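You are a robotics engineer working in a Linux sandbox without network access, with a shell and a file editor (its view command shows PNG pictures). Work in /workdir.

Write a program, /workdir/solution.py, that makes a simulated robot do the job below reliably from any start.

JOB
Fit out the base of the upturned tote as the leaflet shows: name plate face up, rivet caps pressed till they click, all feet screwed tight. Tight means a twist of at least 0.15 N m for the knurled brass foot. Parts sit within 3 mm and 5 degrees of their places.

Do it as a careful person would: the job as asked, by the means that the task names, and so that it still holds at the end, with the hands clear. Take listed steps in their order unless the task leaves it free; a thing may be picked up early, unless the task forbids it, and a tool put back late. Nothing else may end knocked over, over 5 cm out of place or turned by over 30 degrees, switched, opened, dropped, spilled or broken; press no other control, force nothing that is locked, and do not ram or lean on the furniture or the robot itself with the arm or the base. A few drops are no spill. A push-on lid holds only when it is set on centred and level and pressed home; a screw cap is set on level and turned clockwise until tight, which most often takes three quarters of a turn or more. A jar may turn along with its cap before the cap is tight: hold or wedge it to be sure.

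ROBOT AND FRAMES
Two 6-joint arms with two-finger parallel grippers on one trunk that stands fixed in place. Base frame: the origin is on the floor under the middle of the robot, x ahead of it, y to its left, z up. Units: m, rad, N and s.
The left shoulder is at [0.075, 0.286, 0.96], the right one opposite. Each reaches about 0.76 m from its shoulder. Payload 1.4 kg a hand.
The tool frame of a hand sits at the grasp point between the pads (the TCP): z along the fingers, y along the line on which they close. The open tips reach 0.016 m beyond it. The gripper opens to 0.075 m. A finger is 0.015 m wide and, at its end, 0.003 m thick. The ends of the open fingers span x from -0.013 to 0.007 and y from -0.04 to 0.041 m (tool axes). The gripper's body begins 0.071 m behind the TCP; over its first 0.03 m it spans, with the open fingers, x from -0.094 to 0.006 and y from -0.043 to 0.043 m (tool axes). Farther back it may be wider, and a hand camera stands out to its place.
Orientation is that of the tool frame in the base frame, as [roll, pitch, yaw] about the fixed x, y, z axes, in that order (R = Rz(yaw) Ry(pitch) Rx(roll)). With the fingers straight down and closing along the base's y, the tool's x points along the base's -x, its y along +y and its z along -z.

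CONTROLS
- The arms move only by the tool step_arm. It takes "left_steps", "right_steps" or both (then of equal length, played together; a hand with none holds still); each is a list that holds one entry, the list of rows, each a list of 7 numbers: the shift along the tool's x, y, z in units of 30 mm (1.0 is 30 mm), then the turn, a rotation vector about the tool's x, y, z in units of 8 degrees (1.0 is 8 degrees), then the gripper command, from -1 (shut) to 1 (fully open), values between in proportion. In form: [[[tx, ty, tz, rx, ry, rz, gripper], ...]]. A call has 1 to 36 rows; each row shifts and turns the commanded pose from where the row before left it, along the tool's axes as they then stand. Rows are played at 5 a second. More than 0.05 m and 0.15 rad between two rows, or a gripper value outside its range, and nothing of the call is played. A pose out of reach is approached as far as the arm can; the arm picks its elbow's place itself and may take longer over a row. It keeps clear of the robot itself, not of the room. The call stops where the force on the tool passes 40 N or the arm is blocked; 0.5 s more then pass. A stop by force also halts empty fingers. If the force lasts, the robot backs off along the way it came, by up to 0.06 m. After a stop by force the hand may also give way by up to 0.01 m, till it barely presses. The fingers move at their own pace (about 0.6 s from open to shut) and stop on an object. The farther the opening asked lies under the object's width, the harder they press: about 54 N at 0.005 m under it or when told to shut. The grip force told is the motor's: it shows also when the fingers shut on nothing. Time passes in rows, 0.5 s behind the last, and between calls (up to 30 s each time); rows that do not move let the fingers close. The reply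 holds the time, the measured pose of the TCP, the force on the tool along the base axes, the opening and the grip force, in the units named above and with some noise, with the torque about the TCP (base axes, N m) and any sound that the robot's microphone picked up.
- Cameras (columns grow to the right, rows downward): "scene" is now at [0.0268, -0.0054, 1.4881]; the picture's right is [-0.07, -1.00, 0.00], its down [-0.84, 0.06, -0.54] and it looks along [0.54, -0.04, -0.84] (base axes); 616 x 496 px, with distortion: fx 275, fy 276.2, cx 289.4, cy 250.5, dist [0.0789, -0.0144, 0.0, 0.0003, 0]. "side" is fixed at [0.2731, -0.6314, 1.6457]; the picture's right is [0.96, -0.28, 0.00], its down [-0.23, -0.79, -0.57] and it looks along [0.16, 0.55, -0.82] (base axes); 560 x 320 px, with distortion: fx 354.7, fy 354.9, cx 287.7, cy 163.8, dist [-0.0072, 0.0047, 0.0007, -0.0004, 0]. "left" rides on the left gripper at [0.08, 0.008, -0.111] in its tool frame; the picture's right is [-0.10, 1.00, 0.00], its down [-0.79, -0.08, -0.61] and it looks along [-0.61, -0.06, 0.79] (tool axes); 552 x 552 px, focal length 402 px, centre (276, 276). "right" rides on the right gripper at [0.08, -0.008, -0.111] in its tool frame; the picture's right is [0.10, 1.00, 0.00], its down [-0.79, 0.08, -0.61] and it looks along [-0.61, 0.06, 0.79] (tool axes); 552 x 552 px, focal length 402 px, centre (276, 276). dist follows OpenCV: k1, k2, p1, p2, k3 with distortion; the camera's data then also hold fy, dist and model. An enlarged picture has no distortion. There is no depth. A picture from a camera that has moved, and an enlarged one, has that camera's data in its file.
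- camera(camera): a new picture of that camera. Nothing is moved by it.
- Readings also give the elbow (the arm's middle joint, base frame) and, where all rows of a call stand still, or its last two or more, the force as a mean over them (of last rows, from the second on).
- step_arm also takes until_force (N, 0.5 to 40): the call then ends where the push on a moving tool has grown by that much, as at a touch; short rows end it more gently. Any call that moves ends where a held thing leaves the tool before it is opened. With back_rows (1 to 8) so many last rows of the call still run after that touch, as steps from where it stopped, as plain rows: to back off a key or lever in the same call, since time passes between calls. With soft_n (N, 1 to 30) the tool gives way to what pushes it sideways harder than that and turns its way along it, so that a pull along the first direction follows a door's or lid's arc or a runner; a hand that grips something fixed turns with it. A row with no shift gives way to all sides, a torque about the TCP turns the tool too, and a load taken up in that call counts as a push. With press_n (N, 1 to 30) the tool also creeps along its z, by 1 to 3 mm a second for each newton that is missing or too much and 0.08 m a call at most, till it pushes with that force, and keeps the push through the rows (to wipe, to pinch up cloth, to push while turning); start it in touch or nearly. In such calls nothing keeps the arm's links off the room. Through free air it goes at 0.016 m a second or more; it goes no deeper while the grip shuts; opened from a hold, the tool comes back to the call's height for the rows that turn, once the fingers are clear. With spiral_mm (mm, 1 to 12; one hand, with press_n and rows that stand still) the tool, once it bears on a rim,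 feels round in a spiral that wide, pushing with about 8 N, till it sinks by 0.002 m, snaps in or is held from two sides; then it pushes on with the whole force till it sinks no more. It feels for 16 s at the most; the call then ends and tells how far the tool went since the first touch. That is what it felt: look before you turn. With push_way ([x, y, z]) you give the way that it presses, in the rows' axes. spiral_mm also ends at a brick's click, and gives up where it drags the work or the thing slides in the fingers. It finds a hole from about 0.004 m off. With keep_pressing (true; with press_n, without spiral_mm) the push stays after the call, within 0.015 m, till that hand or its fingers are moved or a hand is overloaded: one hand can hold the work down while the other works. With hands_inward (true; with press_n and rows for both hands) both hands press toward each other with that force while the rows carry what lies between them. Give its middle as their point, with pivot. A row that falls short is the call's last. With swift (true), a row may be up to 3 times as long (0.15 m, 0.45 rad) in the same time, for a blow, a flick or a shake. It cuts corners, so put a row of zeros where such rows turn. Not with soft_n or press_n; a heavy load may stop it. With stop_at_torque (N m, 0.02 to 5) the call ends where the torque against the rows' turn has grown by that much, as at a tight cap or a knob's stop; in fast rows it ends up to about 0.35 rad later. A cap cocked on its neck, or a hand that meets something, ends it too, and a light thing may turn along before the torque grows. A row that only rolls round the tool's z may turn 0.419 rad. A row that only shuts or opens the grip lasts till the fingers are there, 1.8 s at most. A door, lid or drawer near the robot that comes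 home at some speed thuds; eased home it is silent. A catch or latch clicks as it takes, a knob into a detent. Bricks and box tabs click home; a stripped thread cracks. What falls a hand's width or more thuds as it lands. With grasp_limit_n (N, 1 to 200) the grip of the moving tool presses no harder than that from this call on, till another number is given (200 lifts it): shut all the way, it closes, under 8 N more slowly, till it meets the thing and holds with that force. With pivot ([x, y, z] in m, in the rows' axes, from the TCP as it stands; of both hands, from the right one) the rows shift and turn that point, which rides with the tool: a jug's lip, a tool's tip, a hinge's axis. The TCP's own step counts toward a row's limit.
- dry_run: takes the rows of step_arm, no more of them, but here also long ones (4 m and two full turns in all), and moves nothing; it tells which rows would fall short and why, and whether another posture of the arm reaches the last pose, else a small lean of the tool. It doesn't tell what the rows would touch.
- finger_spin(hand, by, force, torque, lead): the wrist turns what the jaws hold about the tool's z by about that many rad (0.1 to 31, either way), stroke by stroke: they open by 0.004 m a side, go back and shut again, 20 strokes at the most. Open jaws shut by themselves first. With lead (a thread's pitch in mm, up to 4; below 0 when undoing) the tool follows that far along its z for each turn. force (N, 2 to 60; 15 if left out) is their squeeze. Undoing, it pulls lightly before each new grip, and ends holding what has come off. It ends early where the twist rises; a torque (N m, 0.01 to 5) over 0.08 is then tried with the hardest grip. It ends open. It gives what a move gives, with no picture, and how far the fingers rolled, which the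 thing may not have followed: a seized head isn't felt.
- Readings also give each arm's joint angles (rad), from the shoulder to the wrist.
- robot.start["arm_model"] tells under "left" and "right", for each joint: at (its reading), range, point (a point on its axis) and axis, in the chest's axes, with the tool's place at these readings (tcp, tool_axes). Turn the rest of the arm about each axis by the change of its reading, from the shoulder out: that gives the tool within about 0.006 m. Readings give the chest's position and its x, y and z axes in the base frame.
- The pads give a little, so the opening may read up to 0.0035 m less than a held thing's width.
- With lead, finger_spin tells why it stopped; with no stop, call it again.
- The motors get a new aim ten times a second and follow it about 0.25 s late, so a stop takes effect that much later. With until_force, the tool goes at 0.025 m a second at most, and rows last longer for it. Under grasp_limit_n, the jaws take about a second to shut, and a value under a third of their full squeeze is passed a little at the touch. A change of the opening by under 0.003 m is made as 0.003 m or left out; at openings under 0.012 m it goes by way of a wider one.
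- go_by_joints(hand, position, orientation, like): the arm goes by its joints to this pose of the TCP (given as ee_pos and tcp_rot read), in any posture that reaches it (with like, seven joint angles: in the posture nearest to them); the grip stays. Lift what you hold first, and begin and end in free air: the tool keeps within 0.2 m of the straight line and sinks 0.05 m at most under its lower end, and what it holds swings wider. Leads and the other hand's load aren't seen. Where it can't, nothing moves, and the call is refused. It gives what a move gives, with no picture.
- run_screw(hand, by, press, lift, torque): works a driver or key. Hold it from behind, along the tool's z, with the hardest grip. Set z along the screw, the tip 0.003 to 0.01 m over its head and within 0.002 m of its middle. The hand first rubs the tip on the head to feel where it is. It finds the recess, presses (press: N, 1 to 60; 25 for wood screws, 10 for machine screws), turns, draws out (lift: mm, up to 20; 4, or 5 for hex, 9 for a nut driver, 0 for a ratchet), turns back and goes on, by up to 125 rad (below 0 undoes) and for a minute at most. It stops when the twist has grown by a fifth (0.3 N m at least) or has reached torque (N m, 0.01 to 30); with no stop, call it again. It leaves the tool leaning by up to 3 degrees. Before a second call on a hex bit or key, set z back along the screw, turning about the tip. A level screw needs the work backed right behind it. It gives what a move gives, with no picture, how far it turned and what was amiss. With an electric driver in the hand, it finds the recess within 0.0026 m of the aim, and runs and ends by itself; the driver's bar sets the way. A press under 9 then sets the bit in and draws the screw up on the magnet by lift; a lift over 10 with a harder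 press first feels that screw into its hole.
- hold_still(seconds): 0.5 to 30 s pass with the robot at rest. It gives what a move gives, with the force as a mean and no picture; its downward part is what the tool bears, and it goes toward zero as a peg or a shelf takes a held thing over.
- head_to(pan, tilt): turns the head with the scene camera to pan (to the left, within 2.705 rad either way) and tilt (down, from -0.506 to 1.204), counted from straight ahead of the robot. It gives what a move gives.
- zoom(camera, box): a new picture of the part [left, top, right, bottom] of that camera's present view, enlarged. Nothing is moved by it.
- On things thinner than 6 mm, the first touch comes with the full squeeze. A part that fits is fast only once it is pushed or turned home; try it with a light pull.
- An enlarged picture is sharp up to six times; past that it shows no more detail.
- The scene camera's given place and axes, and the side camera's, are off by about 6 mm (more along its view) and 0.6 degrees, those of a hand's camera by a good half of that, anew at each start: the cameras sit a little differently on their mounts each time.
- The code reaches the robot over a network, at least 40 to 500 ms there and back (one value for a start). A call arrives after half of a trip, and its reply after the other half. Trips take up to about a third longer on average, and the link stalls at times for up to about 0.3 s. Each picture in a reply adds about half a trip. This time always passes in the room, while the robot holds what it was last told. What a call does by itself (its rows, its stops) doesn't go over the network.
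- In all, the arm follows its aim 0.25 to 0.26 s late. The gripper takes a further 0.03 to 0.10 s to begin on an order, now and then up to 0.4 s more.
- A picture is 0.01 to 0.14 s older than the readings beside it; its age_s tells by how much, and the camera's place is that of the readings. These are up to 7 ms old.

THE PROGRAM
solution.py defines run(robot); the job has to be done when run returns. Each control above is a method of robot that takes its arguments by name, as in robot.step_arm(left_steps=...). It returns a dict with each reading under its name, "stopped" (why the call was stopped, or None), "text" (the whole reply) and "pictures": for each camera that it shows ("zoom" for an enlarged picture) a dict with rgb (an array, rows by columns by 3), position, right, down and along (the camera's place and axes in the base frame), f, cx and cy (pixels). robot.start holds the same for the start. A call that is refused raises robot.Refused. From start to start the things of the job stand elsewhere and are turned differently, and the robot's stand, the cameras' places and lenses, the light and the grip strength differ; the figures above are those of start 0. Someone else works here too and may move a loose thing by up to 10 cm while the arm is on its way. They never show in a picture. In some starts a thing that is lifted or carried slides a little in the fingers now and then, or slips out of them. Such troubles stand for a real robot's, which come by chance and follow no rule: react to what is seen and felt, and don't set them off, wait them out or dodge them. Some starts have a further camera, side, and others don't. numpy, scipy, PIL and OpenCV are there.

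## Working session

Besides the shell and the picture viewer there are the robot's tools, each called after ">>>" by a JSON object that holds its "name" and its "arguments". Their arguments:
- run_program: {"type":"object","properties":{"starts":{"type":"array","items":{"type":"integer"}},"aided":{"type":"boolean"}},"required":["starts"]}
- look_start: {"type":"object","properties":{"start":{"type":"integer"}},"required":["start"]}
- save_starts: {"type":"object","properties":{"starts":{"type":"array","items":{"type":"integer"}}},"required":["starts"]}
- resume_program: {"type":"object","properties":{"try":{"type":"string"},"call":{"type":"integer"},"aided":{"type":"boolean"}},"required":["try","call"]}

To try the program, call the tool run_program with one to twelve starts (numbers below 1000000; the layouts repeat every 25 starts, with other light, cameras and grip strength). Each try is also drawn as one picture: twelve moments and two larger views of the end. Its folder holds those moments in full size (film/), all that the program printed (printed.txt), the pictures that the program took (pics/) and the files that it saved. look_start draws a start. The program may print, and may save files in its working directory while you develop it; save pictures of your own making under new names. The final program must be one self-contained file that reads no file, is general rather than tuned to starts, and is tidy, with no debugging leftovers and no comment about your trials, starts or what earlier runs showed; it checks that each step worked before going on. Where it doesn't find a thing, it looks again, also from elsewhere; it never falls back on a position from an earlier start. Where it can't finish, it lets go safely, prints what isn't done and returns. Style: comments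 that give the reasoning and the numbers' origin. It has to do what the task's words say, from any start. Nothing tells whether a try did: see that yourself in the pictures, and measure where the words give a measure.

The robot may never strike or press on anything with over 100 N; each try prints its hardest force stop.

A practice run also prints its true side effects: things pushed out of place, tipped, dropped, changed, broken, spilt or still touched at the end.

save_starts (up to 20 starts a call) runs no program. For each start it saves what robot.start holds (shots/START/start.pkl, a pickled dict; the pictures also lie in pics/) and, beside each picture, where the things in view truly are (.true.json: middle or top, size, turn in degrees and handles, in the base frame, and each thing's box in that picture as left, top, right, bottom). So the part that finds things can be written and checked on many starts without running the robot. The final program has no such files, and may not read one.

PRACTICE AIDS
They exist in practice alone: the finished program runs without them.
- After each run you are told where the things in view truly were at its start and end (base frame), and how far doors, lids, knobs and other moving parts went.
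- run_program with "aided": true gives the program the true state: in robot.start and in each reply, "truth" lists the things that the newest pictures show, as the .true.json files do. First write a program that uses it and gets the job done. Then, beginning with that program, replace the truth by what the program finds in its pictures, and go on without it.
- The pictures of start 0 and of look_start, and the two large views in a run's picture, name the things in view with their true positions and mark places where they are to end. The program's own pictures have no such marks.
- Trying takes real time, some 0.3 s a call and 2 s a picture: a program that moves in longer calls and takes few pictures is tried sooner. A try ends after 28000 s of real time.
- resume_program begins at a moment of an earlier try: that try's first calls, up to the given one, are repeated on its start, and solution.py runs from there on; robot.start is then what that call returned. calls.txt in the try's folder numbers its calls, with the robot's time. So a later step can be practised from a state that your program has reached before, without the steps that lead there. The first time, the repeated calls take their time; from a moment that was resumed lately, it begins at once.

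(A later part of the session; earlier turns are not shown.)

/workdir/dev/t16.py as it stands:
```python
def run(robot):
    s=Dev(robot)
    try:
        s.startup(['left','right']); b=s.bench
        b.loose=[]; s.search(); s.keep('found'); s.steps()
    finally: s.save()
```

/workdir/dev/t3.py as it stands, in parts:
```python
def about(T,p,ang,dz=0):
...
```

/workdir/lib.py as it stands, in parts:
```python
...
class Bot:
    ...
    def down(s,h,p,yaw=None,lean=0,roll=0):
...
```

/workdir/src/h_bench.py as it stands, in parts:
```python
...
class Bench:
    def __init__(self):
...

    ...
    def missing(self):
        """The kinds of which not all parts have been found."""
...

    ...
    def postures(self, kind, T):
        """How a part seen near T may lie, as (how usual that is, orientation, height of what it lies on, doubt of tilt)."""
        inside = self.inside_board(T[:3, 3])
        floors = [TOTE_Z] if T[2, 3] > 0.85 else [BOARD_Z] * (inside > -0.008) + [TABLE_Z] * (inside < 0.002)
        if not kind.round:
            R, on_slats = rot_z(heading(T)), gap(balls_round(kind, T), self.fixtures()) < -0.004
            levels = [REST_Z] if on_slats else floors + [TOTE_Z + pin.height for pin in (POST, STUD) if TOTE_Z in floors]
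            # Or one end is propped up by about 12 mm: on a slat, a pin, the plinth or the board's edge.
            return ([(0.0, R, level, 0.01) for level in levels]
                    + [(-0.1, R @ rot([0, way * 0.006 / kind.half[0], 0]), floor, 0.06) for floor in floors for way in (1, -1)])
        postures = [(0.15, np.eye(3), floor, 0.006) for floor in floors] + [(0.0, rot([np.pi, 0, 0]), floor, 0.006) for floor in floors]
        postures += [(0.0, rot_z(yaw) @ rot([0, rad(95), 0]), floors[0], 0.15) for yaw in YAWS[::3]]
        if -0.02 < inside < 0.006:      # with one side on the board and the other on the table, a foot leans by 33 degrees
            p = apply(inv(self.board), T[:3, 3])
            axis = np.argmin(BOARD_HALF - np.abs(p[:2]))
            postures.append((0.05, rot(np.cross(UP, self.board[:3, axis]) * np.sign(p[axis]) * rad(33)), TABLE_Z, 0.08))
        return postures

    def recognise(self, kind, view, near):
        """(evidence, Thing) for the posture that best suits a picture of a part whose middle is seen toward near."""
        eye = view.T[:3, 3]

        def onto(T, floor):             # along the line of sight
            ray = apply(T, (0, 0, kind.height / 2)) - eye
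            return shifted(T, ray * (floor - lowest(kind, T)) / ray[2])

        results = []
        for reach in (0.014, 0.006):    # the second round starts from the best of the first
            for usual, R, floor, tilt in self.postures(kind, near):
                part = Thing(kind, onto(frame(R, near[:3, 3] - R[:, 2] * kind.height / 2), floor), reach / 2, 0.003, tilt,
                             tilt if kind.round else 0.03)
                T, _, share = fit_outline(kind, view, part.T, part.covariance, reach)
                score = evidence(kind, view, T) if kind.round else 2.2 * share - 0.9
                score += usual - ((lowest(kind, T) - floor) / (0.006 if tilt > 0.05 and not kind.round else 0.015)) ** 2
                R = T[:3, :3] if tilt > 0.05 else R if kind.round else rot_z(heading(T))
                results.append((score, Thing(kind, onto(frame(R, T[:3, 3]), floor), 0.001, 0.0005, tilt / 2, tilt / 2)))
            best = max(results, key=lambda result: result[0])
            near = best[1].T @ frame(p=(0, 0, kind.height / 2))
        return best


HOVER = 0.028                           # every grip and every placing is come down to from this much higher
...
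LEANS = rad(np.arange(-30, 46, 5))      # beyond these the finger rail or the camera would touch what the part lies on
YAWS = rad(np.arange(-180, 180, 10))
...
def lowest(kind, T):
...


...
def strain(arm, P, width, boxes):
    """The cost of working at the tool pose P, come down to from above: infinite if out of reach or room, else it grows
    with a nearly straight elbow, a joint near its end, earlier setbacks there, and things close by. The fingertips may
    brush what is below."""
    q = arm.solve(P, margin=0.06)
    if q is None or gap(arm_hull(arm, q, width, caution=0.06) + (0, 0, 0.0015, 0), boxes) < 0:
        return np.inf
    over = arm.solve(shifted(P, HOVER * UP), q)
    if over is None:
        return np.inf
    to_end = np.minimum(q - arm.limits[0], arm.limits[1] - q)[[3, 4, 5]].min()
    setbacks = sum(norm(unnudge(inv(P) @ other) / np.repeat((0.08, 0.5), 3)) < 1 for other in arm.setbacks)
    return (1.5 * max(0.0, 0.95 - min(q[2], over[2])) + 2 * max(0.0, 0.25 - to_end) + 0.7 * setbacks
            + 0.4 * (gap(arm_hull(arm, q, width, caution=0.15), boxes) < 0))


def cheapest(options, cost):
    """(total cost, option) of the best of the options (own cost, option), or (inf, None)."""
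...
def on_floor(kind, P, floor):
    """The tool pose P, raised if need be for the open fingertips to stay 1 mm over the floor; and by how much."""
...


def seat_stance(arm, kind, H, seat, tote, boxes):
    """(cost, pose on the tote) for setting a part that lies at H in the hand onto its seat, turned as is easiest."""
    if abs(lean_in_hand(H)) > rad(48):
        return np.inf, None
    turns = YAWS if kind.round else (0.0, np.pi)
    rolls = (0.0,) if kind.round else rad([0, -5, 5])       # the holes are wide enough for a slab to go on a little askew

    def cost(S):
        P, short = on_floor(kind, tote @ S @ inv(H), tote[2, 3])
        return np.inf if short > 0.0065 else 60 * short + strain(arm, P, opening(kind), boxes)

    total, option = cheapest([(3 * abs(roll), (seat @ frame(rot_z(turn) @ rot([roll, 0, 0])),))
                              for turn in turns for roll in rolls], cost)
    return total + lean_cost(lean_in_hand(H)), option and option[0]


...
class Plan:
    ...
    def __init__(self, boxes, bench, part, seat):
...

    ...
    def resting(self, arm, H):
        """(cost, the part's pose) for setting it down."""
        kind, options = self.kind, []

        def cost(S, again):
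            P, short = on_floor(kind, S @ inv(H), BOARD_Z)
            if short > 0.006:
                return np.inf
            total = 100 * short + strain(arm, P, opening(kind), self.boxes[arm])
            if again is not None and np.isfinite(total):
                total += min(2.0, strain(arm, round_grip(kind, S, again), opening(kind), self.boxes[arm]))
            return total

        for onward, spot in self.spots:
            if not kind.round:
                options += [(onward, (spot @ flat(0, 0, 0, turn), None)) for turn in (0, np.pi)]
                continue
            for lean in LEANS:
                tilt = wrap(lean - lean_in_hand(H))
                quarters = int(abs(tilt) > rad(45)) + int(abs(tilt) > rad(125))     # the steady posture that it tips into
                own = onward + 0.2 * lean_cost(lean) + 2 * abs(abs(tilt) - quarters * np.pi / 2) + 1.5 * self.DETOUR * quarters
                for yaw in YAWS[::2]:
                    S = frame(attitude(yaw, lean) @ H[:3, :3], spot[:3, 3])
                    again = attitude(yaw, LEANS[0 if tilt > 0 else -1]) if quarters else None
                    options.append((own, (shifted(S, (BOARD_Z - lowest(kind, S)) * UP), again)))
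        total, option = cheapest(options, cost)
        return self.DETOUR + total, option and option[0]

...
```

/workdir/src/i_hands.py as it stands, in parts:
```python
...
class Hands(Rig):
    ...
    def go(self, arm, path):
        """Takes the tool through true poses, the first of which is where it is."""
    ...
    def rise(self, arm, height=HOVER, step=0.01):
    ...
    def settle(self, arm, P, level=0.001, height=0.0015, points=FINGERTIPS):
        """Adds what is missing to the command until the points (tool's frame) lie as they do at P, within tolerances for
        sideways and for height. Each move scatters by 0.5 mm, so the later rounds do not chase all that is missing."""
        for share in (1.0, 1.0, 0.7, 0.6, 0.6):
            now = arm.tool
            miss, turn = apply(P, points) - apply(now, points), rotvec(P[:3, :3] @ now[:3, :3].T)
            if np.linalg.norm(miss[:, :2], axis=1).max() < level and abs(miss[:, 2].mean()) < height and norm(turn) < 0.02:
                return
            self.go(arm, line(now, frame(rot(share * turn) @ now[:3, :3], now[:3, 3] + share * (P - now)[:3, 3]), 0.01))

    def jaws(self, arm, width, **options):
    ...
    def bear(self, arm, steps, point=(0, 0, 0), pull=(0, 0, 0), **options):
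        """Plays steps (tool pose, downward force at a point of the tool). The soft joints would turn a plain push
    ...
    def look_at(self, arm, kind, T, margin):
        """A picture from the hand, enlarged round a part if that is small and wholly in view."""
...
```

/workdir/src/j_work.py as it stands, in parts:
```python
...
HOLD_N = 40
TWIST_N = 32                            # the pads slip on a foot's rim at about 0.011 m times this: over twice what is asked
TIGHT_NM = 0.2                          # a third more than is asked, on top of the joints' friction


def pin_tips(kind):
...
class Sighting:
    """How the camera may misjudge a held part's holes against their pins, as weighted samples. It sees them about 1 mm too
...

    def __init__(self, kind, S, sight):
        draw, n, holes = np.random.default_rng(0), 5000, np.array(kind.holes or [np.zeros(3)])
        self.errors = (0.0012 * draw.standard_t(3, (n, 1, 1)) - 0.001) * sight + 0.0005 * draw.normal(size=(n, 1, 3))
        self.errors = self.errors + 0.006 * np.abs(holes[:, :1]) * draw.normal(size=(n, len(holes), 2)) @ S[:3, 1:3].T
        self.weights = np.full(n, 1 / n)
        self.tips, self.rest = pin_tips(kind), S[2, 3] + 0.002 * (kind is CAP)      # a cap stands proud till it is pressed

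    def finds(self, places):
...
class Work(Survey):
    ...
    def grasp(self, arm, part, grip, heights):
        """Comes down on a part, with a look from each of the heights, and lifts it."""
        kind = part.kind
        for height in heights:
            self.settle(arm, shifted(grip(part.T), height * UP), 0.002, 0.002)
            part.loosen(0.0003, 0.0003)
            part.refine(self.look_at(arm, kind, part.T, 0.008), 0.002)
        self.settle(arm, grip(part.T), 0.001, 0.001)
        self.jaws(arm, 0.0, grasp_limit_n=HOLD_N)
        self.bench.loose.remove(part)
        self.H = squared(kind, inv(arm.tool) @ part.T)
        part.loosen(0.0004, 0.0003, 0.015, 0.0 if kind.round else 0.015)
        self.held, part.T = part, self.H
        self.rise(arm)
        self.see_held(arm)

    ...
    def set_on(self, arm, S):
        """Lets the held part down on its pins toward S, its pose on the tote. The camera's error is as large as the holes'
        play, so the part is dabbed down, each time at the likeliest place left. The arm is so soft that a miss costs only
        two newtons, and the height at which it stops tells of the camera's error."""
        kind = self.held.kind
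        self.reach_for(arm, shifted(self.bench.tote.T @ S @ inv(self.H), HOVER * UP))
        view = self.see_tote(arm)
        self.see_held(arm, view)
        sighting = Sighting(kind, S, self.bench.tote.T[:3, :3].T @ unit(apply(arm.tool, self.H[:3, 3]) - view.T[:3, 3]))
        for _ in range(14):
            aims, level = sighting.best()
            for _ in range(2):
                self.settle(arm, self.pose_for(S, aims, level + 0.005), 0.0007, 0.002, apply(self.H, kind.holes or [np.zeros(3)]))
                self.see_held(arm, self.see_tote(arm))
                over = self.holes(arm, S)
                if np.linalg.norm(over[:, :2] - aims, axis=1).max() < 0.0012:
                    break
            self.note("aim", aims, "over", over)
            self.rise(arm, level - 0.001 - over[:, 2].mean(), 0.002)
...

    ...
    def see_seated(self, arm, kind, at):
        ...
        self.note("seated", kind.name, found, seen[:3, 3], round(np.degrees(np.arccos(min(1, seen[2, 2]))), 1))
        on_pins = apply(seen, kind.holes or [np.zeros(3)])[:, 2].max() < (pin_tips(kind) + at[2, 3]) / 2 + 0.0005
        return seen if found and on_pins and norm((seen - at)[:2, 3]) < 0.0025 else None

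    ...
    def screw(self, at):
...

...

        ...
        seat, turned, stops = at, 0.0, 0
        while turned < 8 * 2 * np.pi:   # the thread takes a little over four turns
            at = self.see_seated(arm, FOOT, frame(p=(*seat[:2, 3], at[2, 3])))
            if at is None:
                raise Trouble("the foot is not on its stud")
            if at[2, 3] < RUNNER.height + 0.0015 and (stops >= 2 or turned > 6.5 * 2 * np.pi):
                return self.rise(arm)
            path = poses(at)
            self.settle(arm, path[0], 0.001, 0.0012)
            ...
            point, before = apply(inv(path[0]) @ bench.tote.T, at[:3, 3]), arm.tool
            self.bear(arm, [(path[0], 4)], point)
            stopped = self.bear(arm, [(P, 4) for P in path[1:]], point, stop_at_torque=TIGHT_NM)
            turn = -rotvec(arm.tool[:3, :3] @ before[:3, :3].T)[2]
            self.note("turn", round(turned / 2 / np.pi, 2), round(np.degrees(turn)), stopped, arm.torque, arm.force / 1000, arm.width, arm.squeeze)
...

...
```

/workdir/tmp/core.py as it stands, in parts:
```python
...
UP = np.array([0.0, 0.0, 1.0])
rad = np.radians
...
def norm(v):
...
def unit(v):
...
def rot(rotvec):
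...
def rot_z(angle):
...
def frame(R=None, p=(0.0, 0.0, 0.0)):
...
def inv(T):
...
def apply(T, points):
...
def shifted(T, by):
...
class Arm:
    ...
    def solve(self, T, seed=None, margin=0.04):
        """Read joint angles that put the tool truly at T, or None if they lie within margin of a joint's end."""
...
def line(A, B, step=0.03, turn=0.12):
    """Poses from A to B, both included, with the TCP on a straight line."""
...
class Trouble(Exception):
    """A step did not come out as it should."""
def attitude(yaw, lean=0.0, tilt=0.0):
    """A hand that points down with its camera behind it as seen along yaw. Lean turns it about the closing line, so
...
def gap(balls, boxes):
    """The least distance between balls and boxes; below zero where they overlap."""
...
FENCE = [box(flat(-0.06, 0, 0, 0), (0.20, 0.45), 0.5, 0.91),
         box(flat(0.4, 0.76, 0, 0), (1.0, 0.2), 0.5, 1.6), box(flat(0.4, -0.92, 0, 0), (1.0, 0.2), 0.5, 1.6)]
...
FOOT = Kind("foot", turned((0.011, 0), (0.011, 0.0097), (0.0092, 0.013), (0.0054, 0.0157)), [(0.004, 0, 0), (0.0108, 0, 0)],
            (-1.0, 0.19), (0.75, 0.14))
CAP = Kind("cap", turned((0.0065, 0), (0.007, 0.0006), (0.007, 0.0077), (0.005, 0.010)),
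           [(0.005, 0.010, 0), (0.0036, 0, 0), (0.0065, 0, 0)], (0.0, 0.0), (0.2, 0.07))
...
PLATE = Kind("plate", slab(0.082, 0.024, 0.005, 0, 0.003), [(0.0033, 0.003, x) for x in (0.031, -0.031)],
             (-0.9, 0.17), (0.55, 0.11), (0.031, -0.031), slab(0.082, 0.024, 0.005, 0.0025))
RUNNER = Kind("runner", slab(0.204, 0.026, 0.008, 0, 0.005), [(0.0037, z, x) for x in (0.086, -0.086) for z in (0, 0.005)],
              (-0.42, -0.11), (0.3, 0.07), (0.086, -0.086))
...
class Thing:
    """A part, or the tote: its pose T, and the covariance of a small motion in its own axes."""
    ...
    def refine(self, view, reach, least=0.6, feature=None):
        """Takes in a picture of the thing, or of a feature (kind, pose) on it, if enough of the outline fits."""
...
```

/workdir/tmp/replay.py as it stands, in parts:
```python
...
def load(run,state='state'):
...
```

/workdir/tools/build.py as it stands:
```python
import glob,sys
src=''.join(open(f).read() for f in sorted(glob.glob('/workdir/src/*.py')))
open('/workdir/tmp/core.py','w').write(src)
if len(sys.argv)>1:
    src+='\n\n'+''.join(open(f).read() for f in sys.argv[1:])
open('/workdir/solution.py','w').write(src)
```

>>> {"name": "resume_program", "arguments": {"try": "039_start10", "call": 700, "aided": true}}

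```text
start 10: the program ran to its end; ended at 1505 s after 133 calls; force stops 0; side effects: none; picture: runs/041_start10/film.png
truly, at the start (base frame, m): upturned tote bag middle [0.395, -0.07, 0.818], turned -90.0 degrees; leather runner middle [0.387, 0.205, 0.759], turned -90.0 degrees; leather runner middle [0.453, 0.205, 0.759], turned -90.0 degrees; brass name plate middle [0.45, -0.295, 0.758], turned -90.0 degrees; rivet cap middle [0.203, -0.222, 0.745], turned 79.0 degrees; rivet cap middle [0.467, -0.387, 0.754], turned 170.0 degrees; knurled brass foot middle [0.52, 0.035, 0.757], turned 148.0 degrees; knurled brass foot middle [0.34, 0.283, 0.757], turned 45.0 degrees; knurled brass foot middle [0.544, -0.09, 0.748], turned -11.0 degrees; knurled brass foot middle [0.266, -0.193, 0.757], turned 160.0 degrees; tote job board middle [0.375, -0.05, 0.748], turned -90.0 degrees; tote leaflet middle [0.696, -0.063, 0.873], turned -93.0 degrees
truly, at the end (base frame, m): upturned tote bag middle [0.36, -0.074, 0.818], turned -92.0 degrees; leather runner middle [0.324, -0.073, 0.876], turned -91.0 degrees; leather runner middle [0.397, -0.074, 0.876], turned -91.0 degrees; brass name plate middle [0.36, -0.073, 0.875], turned 89.0 degrees; rivet cap middle [0.359, -0.105, 0.883], turned 123.0 degrees; rivet cap middle [0.361, -0.043, 0.883], turned -132.0 degrees; knurled brass foot middle [0.52, 0.035, 0.757], turned 148.0 degrees; knurled brass foot middle [0.4, 0.01, 0.887], turned -170.0 degrees; knurled brass foot middle [0.544, -0.09, 0.748], turned -11.0 degrees; knurled brass foot middle [0.376, -0.379, 0.757], turned -71.0 degrees; tote job board middle [0.375, -0.05, 0.748], turned -90.0 degrees
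 w 0.0202 z 0.9000 
  16 lag 1.17 tq 0.12 sq 54.9 w 0.02 z 0.8995 
  20 lag 2.41 tq 0.27 sq 54.8 w 0.0199 z 0.8995 [-161.0]
  25 lag 3.50 tq 0.42 sq 55.2 w 0.0199 z 0.8995 
  30 lag 3.85 tq 0.49 sq 55.4 w 0.0202 z 0.8996 [-166.0]
  35 lag 4.59 tq 0.56 sq 54.8 w 0.0202 z 0.8996 
  40 lag 3.81 tq 0.54 sq 55.1 w 0.0205 z 0.8995 [-169.0]
  50 lag 1.99 tq 0.23 sq 55.0 w 0.0207 z 0.8995 [-169.0]
  60 lag 1.17 tq 0.12 sq 55.4 w 0.02 z 0.8993 [-169.0]
grip 54 55.0 0.0205 [-169.0]
  2 lag 2.15 tq 0.32 sq 54.4 w 0.0205 z 0.8980 
  4 lag 3.01 tq 0.41 sq 54.9 w 0.0205 z 0.8980 
  6 lag 3.10 tq 0.43 sq 54.9 w 0.0207 z 0.8979 
  8 lag 3.31 tq 0.43 sq 55.0 w 0.0207 z 0.8979 
  10 lag 2.67 tq 0.36 sq 55.0 w 0.0207 z 0.8979 [-169.0]
  13 lag 2.57 tq 0.36 sq 54.9 w 0.0207 z 0.8980 
  16 lag 2.02 tq 0.22 sq 55.4 w 0.0207 z 0.8978 
  20 lag 1.59 tq 0.17 sq 54.8 w 0.0204 z 0.8978 [-169.0]
  25 lag 1.38 tq 0.09 sq 55.3 w 0.0202 z 0.8977 
  30 lag 2.58 tq 0.33 sq 54.8 w 0.0199 z 0.8977 [-170.0]
  35 lag 4.02 tq 0.52 sq 55.3 w 0.0202 z 0.8978 
  40 lag 3.96 tq 0.50 sq 55.0 w 0.0205 z 0.8977 [-170.0]
  50 lag 2.92 tq 0.31 sq 54.6 w 0.0208 z 0.8978 [-170.0]
  60 lag 1.29 tq 0.06 sq 54.9 w 0.0202 z 0.8977 [-170.0]
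grip 32 29.8 0.0205 [-170.0]
  2 lag 1.64 tq 0.18 sq 30.5 w 0.0207 z 0.8994 
  4 lag 2.08 tq 0.26 sq 30.8 w 0.0208 z 0.8994 
  6 lag 2.12 tq 0.21 sq 31.3 w 0.0208 z 0.8993 
  8 lag 1.87 tq 0.23 sq 31.3 w 0.0209 z 0.8993 
  10 lag 1.99 tq 0.21 sq 31.6 w 0.0209 z 0.8993 [-170.0]
  13 lag 1.29 tq 0.17 sq 31.3 w 0.0209 z 0.8991 
  16 lag 1.47 tq 0.13 sq 31.1 w 0.0208 z 0.8991 
  20 lag 1.06 tq 0.09 sq 29.6 w 0.0205 z 0.8990 [-170.0]
  25 lag 0.95 tq 0.09 sq 27.8 w 0.0203 z 0.8990 
  30 lag 1.71 tq 0.18 sq 32.0 w 0.0202 z 0.8990 [-170.0]
  35 lag 2.73 tq 0.38 sq 33.7 w 0.0203 z 0.8989 
  40 lag 2.76 tq 0.35 sq 35.2 w 0.0207 z 0.8988 [-171.0]
  50 lag 1.91 tq 0.19 sq 33.2 w 0.0209 z 0.8988 [-171.0]
  60 lag 0.99 tq 0.01 sq 29.6 w 0.0204 z 0.8986 [-171.0]
-0.05 [0.1958 0.1581 0.9212]
-0.05 [0.1957 0.1573 0.8713]
-0.05 [0.1952 0.1569 0.831 ] left hand out of reach, approached as far as the arm can: row 3 (row 3: the arm would meet the robot's body; short by 0.009 m and 0.0 rad)
-0.05 [0.1952 0.157  0.831 ] left hand out of reach, approached as far as the arm can: row 1 (row 1: the arm would meet the robot's body; short by 0.017 m and 0.0 rad)
0.02 [0.194  0.1586 0.8482]
0.02 [0.1943 0.1585 0.868 ]
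0.05 [0.1945 0.1582 0.9174]
0.05 [0.1954 0.1592 0.9664]
0.05 [0.1962 0.159  1.0174]
```

```bash
cd /workdir && cut -c1-260 $(ls -d runs/* | tail -1)/printed.txt | head -50
```

```text
2 seated foot True [-85.5, 37.2, 6.1] 0.3
grip 32 29.8 0.0207 [-153.0]
  2 lag 0.54 tq 0.06 sq 29.7 w 0.0207 z 0.8992 
  4 lag 0.28 tq 0.05 sq 28.7 w 0.0205 z 0.8993 
  6 lag 0.03 tq 0.04 sq 28.0 w 0.0203 z 0.8992 
  8 lag 0.61 tq 0.06 sq 32.6 w 0.0202 z 0.8994 
  10 lag 1.06 tq 0.12 sq 31.6 w 0.0202 z 0.8994 [-153.0]
  13 lag 1.59 tq 0.18 sq 31.2 w 0.0202 z 0.8993 
  16 lag 1.82 tq 0.22 sq 31.8 w 0.0202 z 0.8992 
  20 lag 2.27 tq 0.29 sq 32.3 w 0.0202 z 0.8992 [-157.0]
  25 lag 2.74 tq 0.36 sq 33.1 w 0.0204 z 0.8991 
  30 lag 2.45 tq 0.33 sq 35.4 w 0.0207 z 0.8991 [-160.0]
  35 lag 1.83 tq 0.24 sq 35.9 w 0.0209 z 0.8988 
  40 lag 1.42 tq 0.18 sq 32.7 w 0.0209 z 0.8987 [-160.0]
  50 lag 0.52 tq 0.07 sq 29.7 w 0.0203 z 0.8986 [-160.0]
  60 lag 1.96 tq 0.32 sq 29.1 w 0.0203 z 0.8985 [-160.0]
grip 54 54.3 0.0208 [-160.0]
  2 lag 1.52 tq 0.24 sq 55.4 w 0.0208 z 0.8998 
  4 lag 2.15 tq 0.25 sq 54.8 w 0.0207 z 0.8998 
  6 lag 1.96 tq 0.14 sq 55.0 w 0.0207 z 0.9005 
  8 lag 1.66 tq 0.11 sq 55.6 w 0.0205 z 0.9001 
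  10 lag 1.53 tq 0.15 sq 54.7 w 0.0205 z 0.9000 [-161.0]
  13 lag 1.14 tq 0.09 sq 54.6 w 0.0202 z 0.9000 
  16 lag 1.17 tq 0.12 sq 54.9 w 0.02 z 0.8995 
  20 lag 2.41 tq 0.27 sq 54.8 w 0.0199 z 0.8995 [-161.0]
  25 lag 3.50 tq 0.42 sq 55.2 w 0.0199 z 0.8995 
  30 lag 3.85 tq 0.49 sq 55.4 w 0.0202 z 0.8996 [-166.0]
  35 lag 4.59 tq 0.56 sq 54.8 w 0.0202 z 0.8996 
  40 lag 3.81 tq 0.54 sq 55.1 w 0.0205 z 0.8995 [-169.0]
  50 lag 1.99 tq 0.23 sq 55.0 w 0.0207 z 0.8995 [-169.0]
  60 lag 1.17 tq 0.12 sq 55.4 w 0.02 z 0.8993 [-169.0]
grip 54 55.0 0.0205 [-169.0]
  2 lag 2.15 tq 0.32 sq 54.4 w 0.0205 z 0.8980 
  4 lag 3.01 tq 0.41 sq 54.9 w 0.0205 z 0.8980 
  6 lag 3.10 tq 0.43 sq 54.9 w 0.0207 z 0.8979 
  8 lag 3.31 tq 0.43 sq 55.0 w 0.0207 z 0.8979 
  10 lag 2.67 tq 0.36 sq 55.0 w 0.0207 z 0.8979 [-169.0]
  13 lag 2.57 tq 0.36 sq 54.9 w 0.0207 z 0.8980 
  16 lag 2.02 tq 0.22 sq 55.4 w 0.0207 z 0.8978 
  20 lag 1.59 tq 0.17 sq 54.8 w 0.0204 z 0.8978 [-169.0]
  25 lag 1.38 tq 0.09 sq 55.3 w 0.0202 z 0.8977 
  30 lag 2.58 tq 0.33 sq 54.8 w 0.0199 z 0.8977 [-170.0]
  35 lag 4.02 tq 0.52 sq 55.3 w 0.0202 z 0.8978 
  40 lag 3.96 tq 0.50 sq 55.0 w 0.0205 z 0.8977 [-170.0]
  50 lag 2.92 tq 0.31 sq 54.6 w 0.0208 z 0.8978 [-170.0]
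  60 lag 1.29 tq 0.06 sq 54.9 w 0.0202 z 0.8977 [-170.0]
grip 32 29.8 0.0205 [-170.0]
  2 lag 1.64 tq 0.18 sq 30.5 w 0.0207 z 0.8994 
  4 lag 2.08 tq 0.26 sq 30.8 w 0.0208 z 0.8994 
  6 lag 2.12 tq 0.21 sq 31.3 w 0.0208 z 0.8993 
```

```bash
cd /workdir && rm -rf src_bak3 && cp -r src src_bak3 && python3 - <<'E'
import re
def sub(f,a,b):
    t=open(f).read(); assert t.count(a)==1,(f,a,t.count(a)); open(f,'w').write(t.replace(a,b))
H='src/h_bench.py'
sub(H,"again = attitude(yaw, LEANS[0 if tilt > 0 else -1])","again = attitude(yaw, LEANS[-1 if tilt > 0 else 0])")
sub(H,"""        postures += [(0.0, rot_z(yaw) @ rot([0, rad(95), 0]), floors[0], 0.15) for yaw in YAWS[::3]]
""","""        postures += [(0.0, rot_z(yaw) @ rot([0, tilt, 0]), floors[0], 0.15)      # on its side; a foot also on its shoulder
                     for yaw in YAWS[::3] for tilt in rad([92, 116] if kind is FOOT else [95])]
""")
sub(H,"""        def onto(T, floor):             # along the line of sight
            ray = apply(T, (0, 0, kind.height / 2)) - eye
            return shifted(T, ray * (floor - lowest(kind, T)) / ray[2])
""","""        def onto(T, floor, sized=False):
            # Along the line of sight. Once its size has told the distance (to 3 mm), a flat view's 1.5 mm of error in
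            # height must not override that, and more of the way is made straight up or down.
            ray, up = unit(apply(T, (0, 0, kind.height / 2)) - eye), floor - lowest(kind, T)
            share = 1 / (1 + sized * (0.5 / ray[2]) ** 2)
            return shifted(T, up * (share * ray / ray[2] + (1 - share) * UP))
""")
sub(H,"""                results.append((score, Thing(kind, onto(frame(R, T[:3, 3]), floor), 0.001, 0.0005, tilt / 2, tilt / 2)))
""","""                height = 0.0005 + abs(lowest(kind, T) - floor) / 2
                results.append((score, Thing(kind, onto(frame(R, T[:3, 3]), floor, True), 0.001, height, tilt / 2, tilt / 2)))
""")
sub(H,"""    over = arm.solve(shifted(P, HOVER * UP), q)
    if over is None:
        return np.inf
""","""    over = arm.solve(shifted(P, HOVER * UP), q)
    body = np.c_[apply(P, [(-0.044, 0, z) for z in (-0.03, -0.09, -0.15)]), [0.075] * 3]
    if over is None or gap(body, FENCE[:1]) < 0:    # the controls keep the hand's body about 65 mm from the robot's deck
        return np.inf
""")
sub(H,"""    total, option = cheapest([(3 * abs(roll), (seat @ frame(rot_z(turn) @ rot([roll, 0, 0])),))
""","""    # Parts fit either way round, but the name reads as in the leaflet if the plate is not turned about.
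    total, option = cheapest([(3 * abs(roll) + (kind is PLATE and turn > 0), (seat @ frame(rot_z(turn) @ rot([roll, 0, 0])),))
""")
I='src/i_hands.py'
sub(I,"""        sideways and for height. Each move scatters by 0.5 mm, so the later rounds do not chase all that is missing.\"\"\"
        for share in (1.0, 1.0, 0.7, 0.6, 0.6):
""","""        sideways and for height. Each move scatters by 0.5 mm, so the later rounds do not chase all that is missing. A hand
        that gets no nearer is held up by something, and adding more would push that away.\"\"\"
        far = np.inf
        for share in (1.0, 1.0, 0.7, 0.6, 0.6):
""")
sub(I,"""                return
            self.go(arm, line(now, frame(rot(share""","""                return
            before, far = far, norm(miss.mean(0))
            if far > max(0.005, 0.7 * before):
                self.go(arm, line(now, shifted(now, -min(1.0, 0.01 / far) * miss.mean(0)), 0.01))
                raise Trouble("the hand is held up")
            self.go(arm, line(now, frame(rot(share""")
J='src/j_work.py'
sub(J,"""TWIST_N = 32                            # the pads slip on a foot's rim at about 0.011 m times this: over twice what is asked
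TIGHT_NM = 0.2                          # a third more than is asked, on top of the joints' friction
""","""TWIST_N = 38                            # the pads slip on a foot's rim at about 0.011 m times this, which spares the thread
TIGHT_NM = 0.22                         # half as much again as is asked, on top of the joints' friction
""")
sub(J,"def __init__(self, kind, S, sight):","def __init__(self, kind, rest, S, sight):")
sub(J,"""        self.tips, self.rest = pin_tips(kind), S[2, 3] + 0.002 * (kind is CAP)      # a cap stands proud till it is pressed
""","""        self.tips, self.rest = pin_tips(kind), min(rest, pin_tips(kind) - 0.003)
""")
sub(J,"""        sighting = Sighting(kind, S, self.bench""","""        # A cap stands 2 mm proud till it is pressed, and fingertips that reach under a part meet the leather before it does.
        rest = S[2, 3] + max(0.002 * (kind is CAP), on_floor(kind, S @ inv(self.H), -0.001)[1])
        sighting = Sighting(kind, rest, S, self.bench""")
sub(J,"part.refine(self.look_at(arm, kind, part.T, 0.008), 0.002)","part.refine(self.look_at(arm, kind, part.T, 0.008), 0.003)")
sub(J,"""        fix its place, so that the slanting view tells its height.\"\"\"""","""        fix its place, so that the slanting view tells its height, to 2 mm. Only a slab can lie on their tips.\"\"\"""")
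sub(J,"""        on_pins = apply(seen, kind.holes or [np.zeros(3)])[:, 2].max() < (pin_tips(kind) + at[2, 3]) / 2 + 0.0005
""","""        on_pins = apply(seen, kind.holes or [np.zeros(3)])[:, 2].max() < pin_tips(kind) * (1.0 if kind.round else 0.55)
""")
sub(J,"""        while turned < 8 * 2 * np.pi:   # the thread takes a little over four turns
""","""        while turned < 8 * 2 * np.pi and stops < 7:
""")
sub(J,"""            if at[2, 3] < RUNNER.height + 0.0015 and (stops >= 2 or turned > 6.5 * 2 * np.pi):
                return self.rise(arm)
""","""            # The thread takes four turns and 4 mm. The oftener the foot has stood fast, the less its height is doubted.
            if stops >= 2 and (turned > 3.5 * 2 * np.pi or at[2, 3] < RUNNER.height + 0.0005 * (stops + 1)):
                return self.rise(arm)
""")
sub(J,"""            self.bear(arm, [(path[0], 4)], point)
            stopped = self.bear(arm, [(P, 4) for P in path[1:]], point, stop_at_torque=TIGHT_NM)
""","""            force = 4 if turned < 2 * np.pi else 2      # to start the thread; later it would only make slipping pads sink
            self.bear(arm, [(path[0], force)], point)
            stopped = self.bear(arm, [(P, force) for P in path[1:]], point, stop_at_torque=TIGHT_NM)
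""")
E
python3 tools/build.py dev/common.py dev/t16.py; python3 - <<'E'
import json,glob
for n in range(12):
    for f in glob.glob(f'/workdir/shots/{n}/pics/*scene.true.json'):
        T=json.load(open(f))['things']; print(n,[(t['name'][-6:],t['yaw']) for t in T if 'bag' in t['name'] or 'plate' in t['name']])
E
```

```text
0 [('te bag', 11.0), (' plate', -93.0)]
1 [('te bag', -92.0), (' plate', -92.0)]
2 [('te bag', -90.0), (' plate', -90.0)]
3 [('te bag', -90.0), (' plate', -90.0)]
4 [('te bag', -91.0), (' plate', -91.0)]
5 [('te bag', 178.0), (' plate', -91.0)]
6 [('te bag', -95.0), (' plate', -95.0)]
7 [('te bag', -169.0), (' plate', -94.0)]
8 [('te bag', -32.0), (' plate', -90.0)]
9 [('te bag', -93.0), (' plate', -93.0)]
10 [('te bag', -90.0), (' plate', -90.0)]
11 [('te bag', 82.0), (' plate', -89.0)]
```

```bash
cd /workdir && (timeout 560 python3 tmp/sim1.py 3 0 2 > tmp/s1.txt 2>&1 & timeout 560 python3 tmp/sim1.py 9 5 1 > tmp/s2.txt 2>&1; wait); cut -c1-230 tmp/s1.txt tmp/s2.txt
```

```text
layout 3
   places [40.0, 26.0, 25.5, 44.7, 25.7, 25.4, 44.5, 43.8]
   room [-0.026 -0.026] -15
   aside foot [0.369 0.101 0.749] 0.0 0.0 False
   aside foot [0.641 0.024 0.74 ] inf inf False
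   aside foot [ 0.611 -0.103  0.749] inf 0.41 False
   aside cap [ 0.356 -0.127  0.749] 0.0 inf True
   put at [ 0.415 -0.24 ]
   aside foot [0.369 0.101 0.749] 0.0 0.0 False
   aside foot [0.641 0.024 0.74 ] inf inf False
   aside foot [ 0.457 -0.32   0.749] 0.0 0.0 False
   aside foot [ 0.611 -0.103  0.749] 0.41 0.41 False
   aside cap [ 0.533 -0.307  0.749] 0.0 0.0 False
   aside cap [ 0.415 -0.24   0.749] 0.0 0.0 False
   room time 69
   plate 1s r [ 0.55 -0.24] tilt 0 grip 0.0 lean 30 seat 0.4
   cap 5s r [ 0.53 -0.31] tilt 0 grip 0.0 lean 25 seat 0.1
   cap 0s r [ 0.42 -0.24] tilt 0 grip 0.0 lean -0 seat 0.0
   runner 66s l [0.49 0.26] tilt 0 grip 0.1 lean 45 seat 1.9
   runner 2s l [0.55 0.26] tilt 0 grip 0.0 lean 30 seat 0.4
   foot 15s l [0.37 0.1 ] tilt 0 grip 0.0 lean 30 seat 0.2 | stroke 1.7 lean 35 by 80
   foot 9s r [ 0.46 -0.32] tilt 0 grip 0.0 lean 25 seat 0.2 | stroke 1.2 lean 25 by 140
   foot 5s r [ 0.61 -0.1 ] tilt 0 grip 0.1 lean 35 seat 0.3 | stroke 1.1 lean 10 by 150
   foot 5s NO GRIP
layout 0
   places [18.8, 14.7, 9.6, 9.2, 9.9, 9.1, 11.1, 16.3, 15.1, 17.9]
   room [-0.026 -0.026] -15
   aside foot [ 0.333 -0.077  0.749] 0.0 0.08 False
   aside foot [ 0.317 -0.142  0.745] 0.03 0.13 False
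   aside foot [ 0.475 -0.211  0.749] 0.0 0.16 False
   aside cap [ 0.503 -0.25   0.749] 0.0 0.0 False
   aside foot [0.303 0.128 0.756] 0.0 0.0 False
   aside foot [ 0.333 -0.077  0.749] 0.08 0.08 False
   aside foot [ 0.317 -0.142  0.745] 0.13 0.13 False
   aside foot [ 0.475 -0.211  0.749] 0.16 0.16 False
   aside cap [ 0.503 -0.25   0.749] 0.0 0.0 False
   room time 25
   plate 1s r [ 0.54 -0.34] tilt 0 grip 0.0 lean 25 seat 0.3
   cap 6s r [ 0.5  -0.25] tilt 0 grip 0.0 lean 30 seat 0.2
   cap 1s r [ 0.5  -0.44] tilt 0 grip 0.0 lean -5 seat 0.0
   runner 5s l [0.5  0.17] tilt 0 grip 0.0 lean 35 seat 0.5
   runner 7s l [0.57 0.16] tilt 0 grip 0.3 lean 40 seat 1.5
   foot 17s r [ 0.33 -0.08] tilt 0 grip 0.0 lean 40 seat 0.6 | stroke 2.6 lean 40 by 60
   foot 13s r [ 0.48 -0.21] tilt 0 grip 0.0 lean 35 seat 0.3 | stroke 2.0 lean 40 by 80
   foot 7s r [ 0.32 -0.14] tilt 32 grip 0.0 lean -7 seat 0.0 | stroke 1.1 lean 15 by 150
   foot 36s l [0.3  0.13] tilt 180 grip 0.0 lean 150 DOWN 4.7 | r [0.36 0.07] tilt 92 grip 0.0 lean -47 seat 1.1 | stroke 1.0 lean 5 by 150
layout 2
   places [20.4, 5.7, 6.0, 24.1, 24.1, 7.3, 24.8, 24.7]
   room [-0.037  0.   ] 0
   aside foot [ 0.647 -0.082  0.74 ] inf 1.19 False
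   aside foot [ 0.368 -0.228  0.749] 0.0 0.03 False
   aside cap [ 0.617 -0.237  0.749] 0.19 0.13 False
   aside foot [ 0.647 -0.082  0.74 ] 1.19 1.19 False
   aside foot [ 0.368 -0.228  0.749] 0.03 0.03 False
   aside cap [ 0.617 -0.237  0.749] 0.13 0.13 False
   room time 18
   plate 0s r [ 0.55 -0.3 ] tilt 0 grip 0.0 lean 15 seat 0.3
   cap 3s r [ 0.48 -0.37] tilt 0 grip 0.0 lean -5 seat 0.1
   cap 1s r [ 0.62 -0.24] tilt 0 grip 0.0 lean 25 seat 0.1
   runner 8s l [0.49 0.2 ] tilt 0 grip 0.0 lean 35 seat 1.0
   runner 1s l [0.55 0.2 ] tilt 0 grip 0.0 lean 30 seat 0.4
   foot 13s l [0.35 0.24] tilt 0 grip 0.0 lean 25 seat 0.1 | stroke 1.5 lean 35 by 100
   foot 6s r [ 0.37 -0.23] tilt 0 grip 0.0 lean -10 seat 0.1 | stroke 1.1 lean 15 by 140
   foot 3s r [ 0.36 -0.37] tilt 0 grip 0.0 lean -0 seat 0.0 | stroke 1.1 lean 20 by 150
   foot 2s r [ 0.65 -0.08] tilt 0 grip 0.7 lean 40 seat 0.5 | stroke 1.0 lean 0 by 150
layout 9
   places [24.4, 25.5, 26.3, 26.7, 26.3, 27.1, 29.7, 14.1]
   room [ 0.    -0.037] 15
   aside foot [ 0.585 -0.01   0.746] inf 1.75 False
   aside foot [ 0.418 -0.272  0.749] 0.56 inf True
   put at [ 0.381 -0.417]
   aside foot [ 0.561 -0.229  0.749] 0.79 inf True
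   put at [0.314 0.037]
   aside cap [ 0.598 -0.101  0.75 ] 0.83 inf True
   put at [ 0.322 -0.384]
   aside cap [ 0.444 -0.376  0.749] 0.0 0.0 False
   aside foot [ 0.585 -0.01   0.746] 1.75 1.75 False
   aside cap [ 0.444 -0.376  0.749] 0.0 0.0 False
   aside foot [ 0.381 -0.417  0.749] 0.0 0.0 False
   aside foot [0.314 0.037 0.749] 0.0 0.0 False
   aside cap [ 0.322 -0.384  0.756] 0.0 0.0 False
   room time 43
   plate 0s r [ 0.49 -0.34] tilt 0 grip 0.0 lean -20 seat 0.3
   cap 0s r [ 0.44 -0.38] tilt 0 grip 0.0 lean -0 seat 0.0
   cap 8s r [ 0.32 -0.38] tilt 92 grip 0.0 lean 62 DOWN 2.4 | r [ 0.41 -0.36] tilt 0 grip 0.0 lean -0 seat 0.0
   runner 10s l [0.52 0.16] tilt 0 grip 0.0 lean 40 seat 0.8
   runner 2s l [0.45 0.16] tilt 0 grip 0.0 lean 30 seat 0.5
   foot 9s r [0.31 0.04] tilt 0 grip 0.0 lean -5 seat 0.0 | stroke 1.2 lean 25 by 140
   foot 7s r [ 0.38 -0.42] tilt 0 grip 0.0 lean -0 seat 0.0 | stroke 1.1 lean 10 by 150
   foot 6s l [0.39 0.25] tilt 0 grip 0.0 lean 20 seat 0.1 | stroke 1.0 lean 0 by 150
   foot 6s l [ 0.59 -0.01] tilt 36 grip 0.6 lean 71 DOWN 2.8 | r [0.31 0.04] tilt 0 grip 0.0 lean -0 seat 0.0 | stroke 1.0 lean 0 by 150
layout 5
   places [20.4, 23.4, 24.2, 25.0, 23.4, 24.2, 24.2, 23.7, 25.0, 5.9]
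   room [-0.026 -0.026] 15
   aside foot [0.304 0.047 0.749] 0.0 0.0 False
   aside foot [0.549 0.015 0.745] 0.19 0.19 False
   aside foot [ 0.24  -0.13   0.749] inf 0.45 False
   aside foot [ 0.27  -0.287  0.749] 0.0 inf True
   put at [ 0.268 -0.021]
   aside foot [0.549 0.015 0.745] 0.19 0.19 False
   aside foot [ 0.24  -0.13   0.749] 0.45 0.45 False
   aside cap [ 0.314 -0.414  0.749] 0.0 0.0 False
   aside foot [ 0.268 -0.021  0.749] 0.0 0.0 False
   room time 32
   plate 0s r [ 0.46 -0.33] tilt 0 grip 0.0 lean 30 seat 0.4
   cap 0s r [ 0.31 -0.41] tilt 0 grip 0.0 lean -0 seat 0.0
   cap 0s r [ 0.46 -0.43] tilt 0 grip 0.0 lean -0 seat 0.0
   runner 8s r [0.41 0.17] tilt 0 grip 0.0 lean 30 seat 0.4
   runner 6s r [0.47 0.17] tilt 0 grip 0.1 lean 35 seat 0.5
   foot 6s r [0.3  0.05] tilt 0 grip 0.0 lean -0 seat 0.0 | stroke 1.0 lean 5 by 150
   foot 5s r [ 0.27 -0.02] tilt 0 grip 0.0 lean -0 seat 0.0 | stroke 1.0 lean 5 by 150
   foot 7s r [ 0.24 -0.13] tilt 0 grip 0.4 lean -5 seat 0.0 | stroke 1.0 lean 0 by 150
   foot 10s l [0.55 0.02] tilt 31 grip 0.0 lean 61 DOWN 2.3 | r [ 0.3  -0.02] tilt 0 grip 0.0 lean -0 seat 0.0 | stroke 1.0 lean 0 by 150
layout 1
   places [40.0, 5.2, 6.9, 7.1, 7.4, 10.4, 8.8, 26.5]
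   room [-0.037  0.   ] 0
   aside foot [ 0.585 -0.091  0.749] inf 0.41 False
   aside foot [ 0.418 -0.277  0.749] 0.0 0.0 False
   aside cap [ 0.597 -0.007  0.749] inf 0.7 False
   aside foot [ 0.585 -0.091  0.749] 0.41 0.41 False
   aside foot [ 0.418 -0.277  0.749] 0.0 0.0 False
   aside cap [ 0.597 -0.007  0.749] 0.7 0.7 False
   room time 23
   plate 0s r [ 0.52 -0.31] tilt 0 grip 0.0 lean 10 seat 0.3
   cap 3s r [ 0.48 -0.41] tilt 0 grip 0.0 lean -0 seat 0.0
   cap 3s l [ 0.6  -0.01] tilt 0 grip 0.3 lean 35 seat 0.3
   runner 7s l [0.47 0.19] tilt 0 grip 0.0 lean 35 seat 0.8
   runner 1s l [0.54 0.19] tilt 0 grip 0.0 lean 30 seat 0.4
   foot 15s l [0.37 0.24] tilt 0 grip 0.0 lean 25 seat 0.1 | stroke 1.4 lean 30 by 100
   foot 6s r [ 0.42 -0.28] tilt 0 grip 0.0 lean -0 seat 0.0 | stroke 1.1 lean 10 by 150
   foot 7s r [ 0.58 -0.09] tilt 0 grip 0.2 lean 30 seat 0.2 | stroke 1.0 lean 5 by 150
   foot 4s l [0.6  0.25] tilt 0 grip 0.0 lean 35 seat 0.4 | stroke 1.0 lean 0 by 150
```

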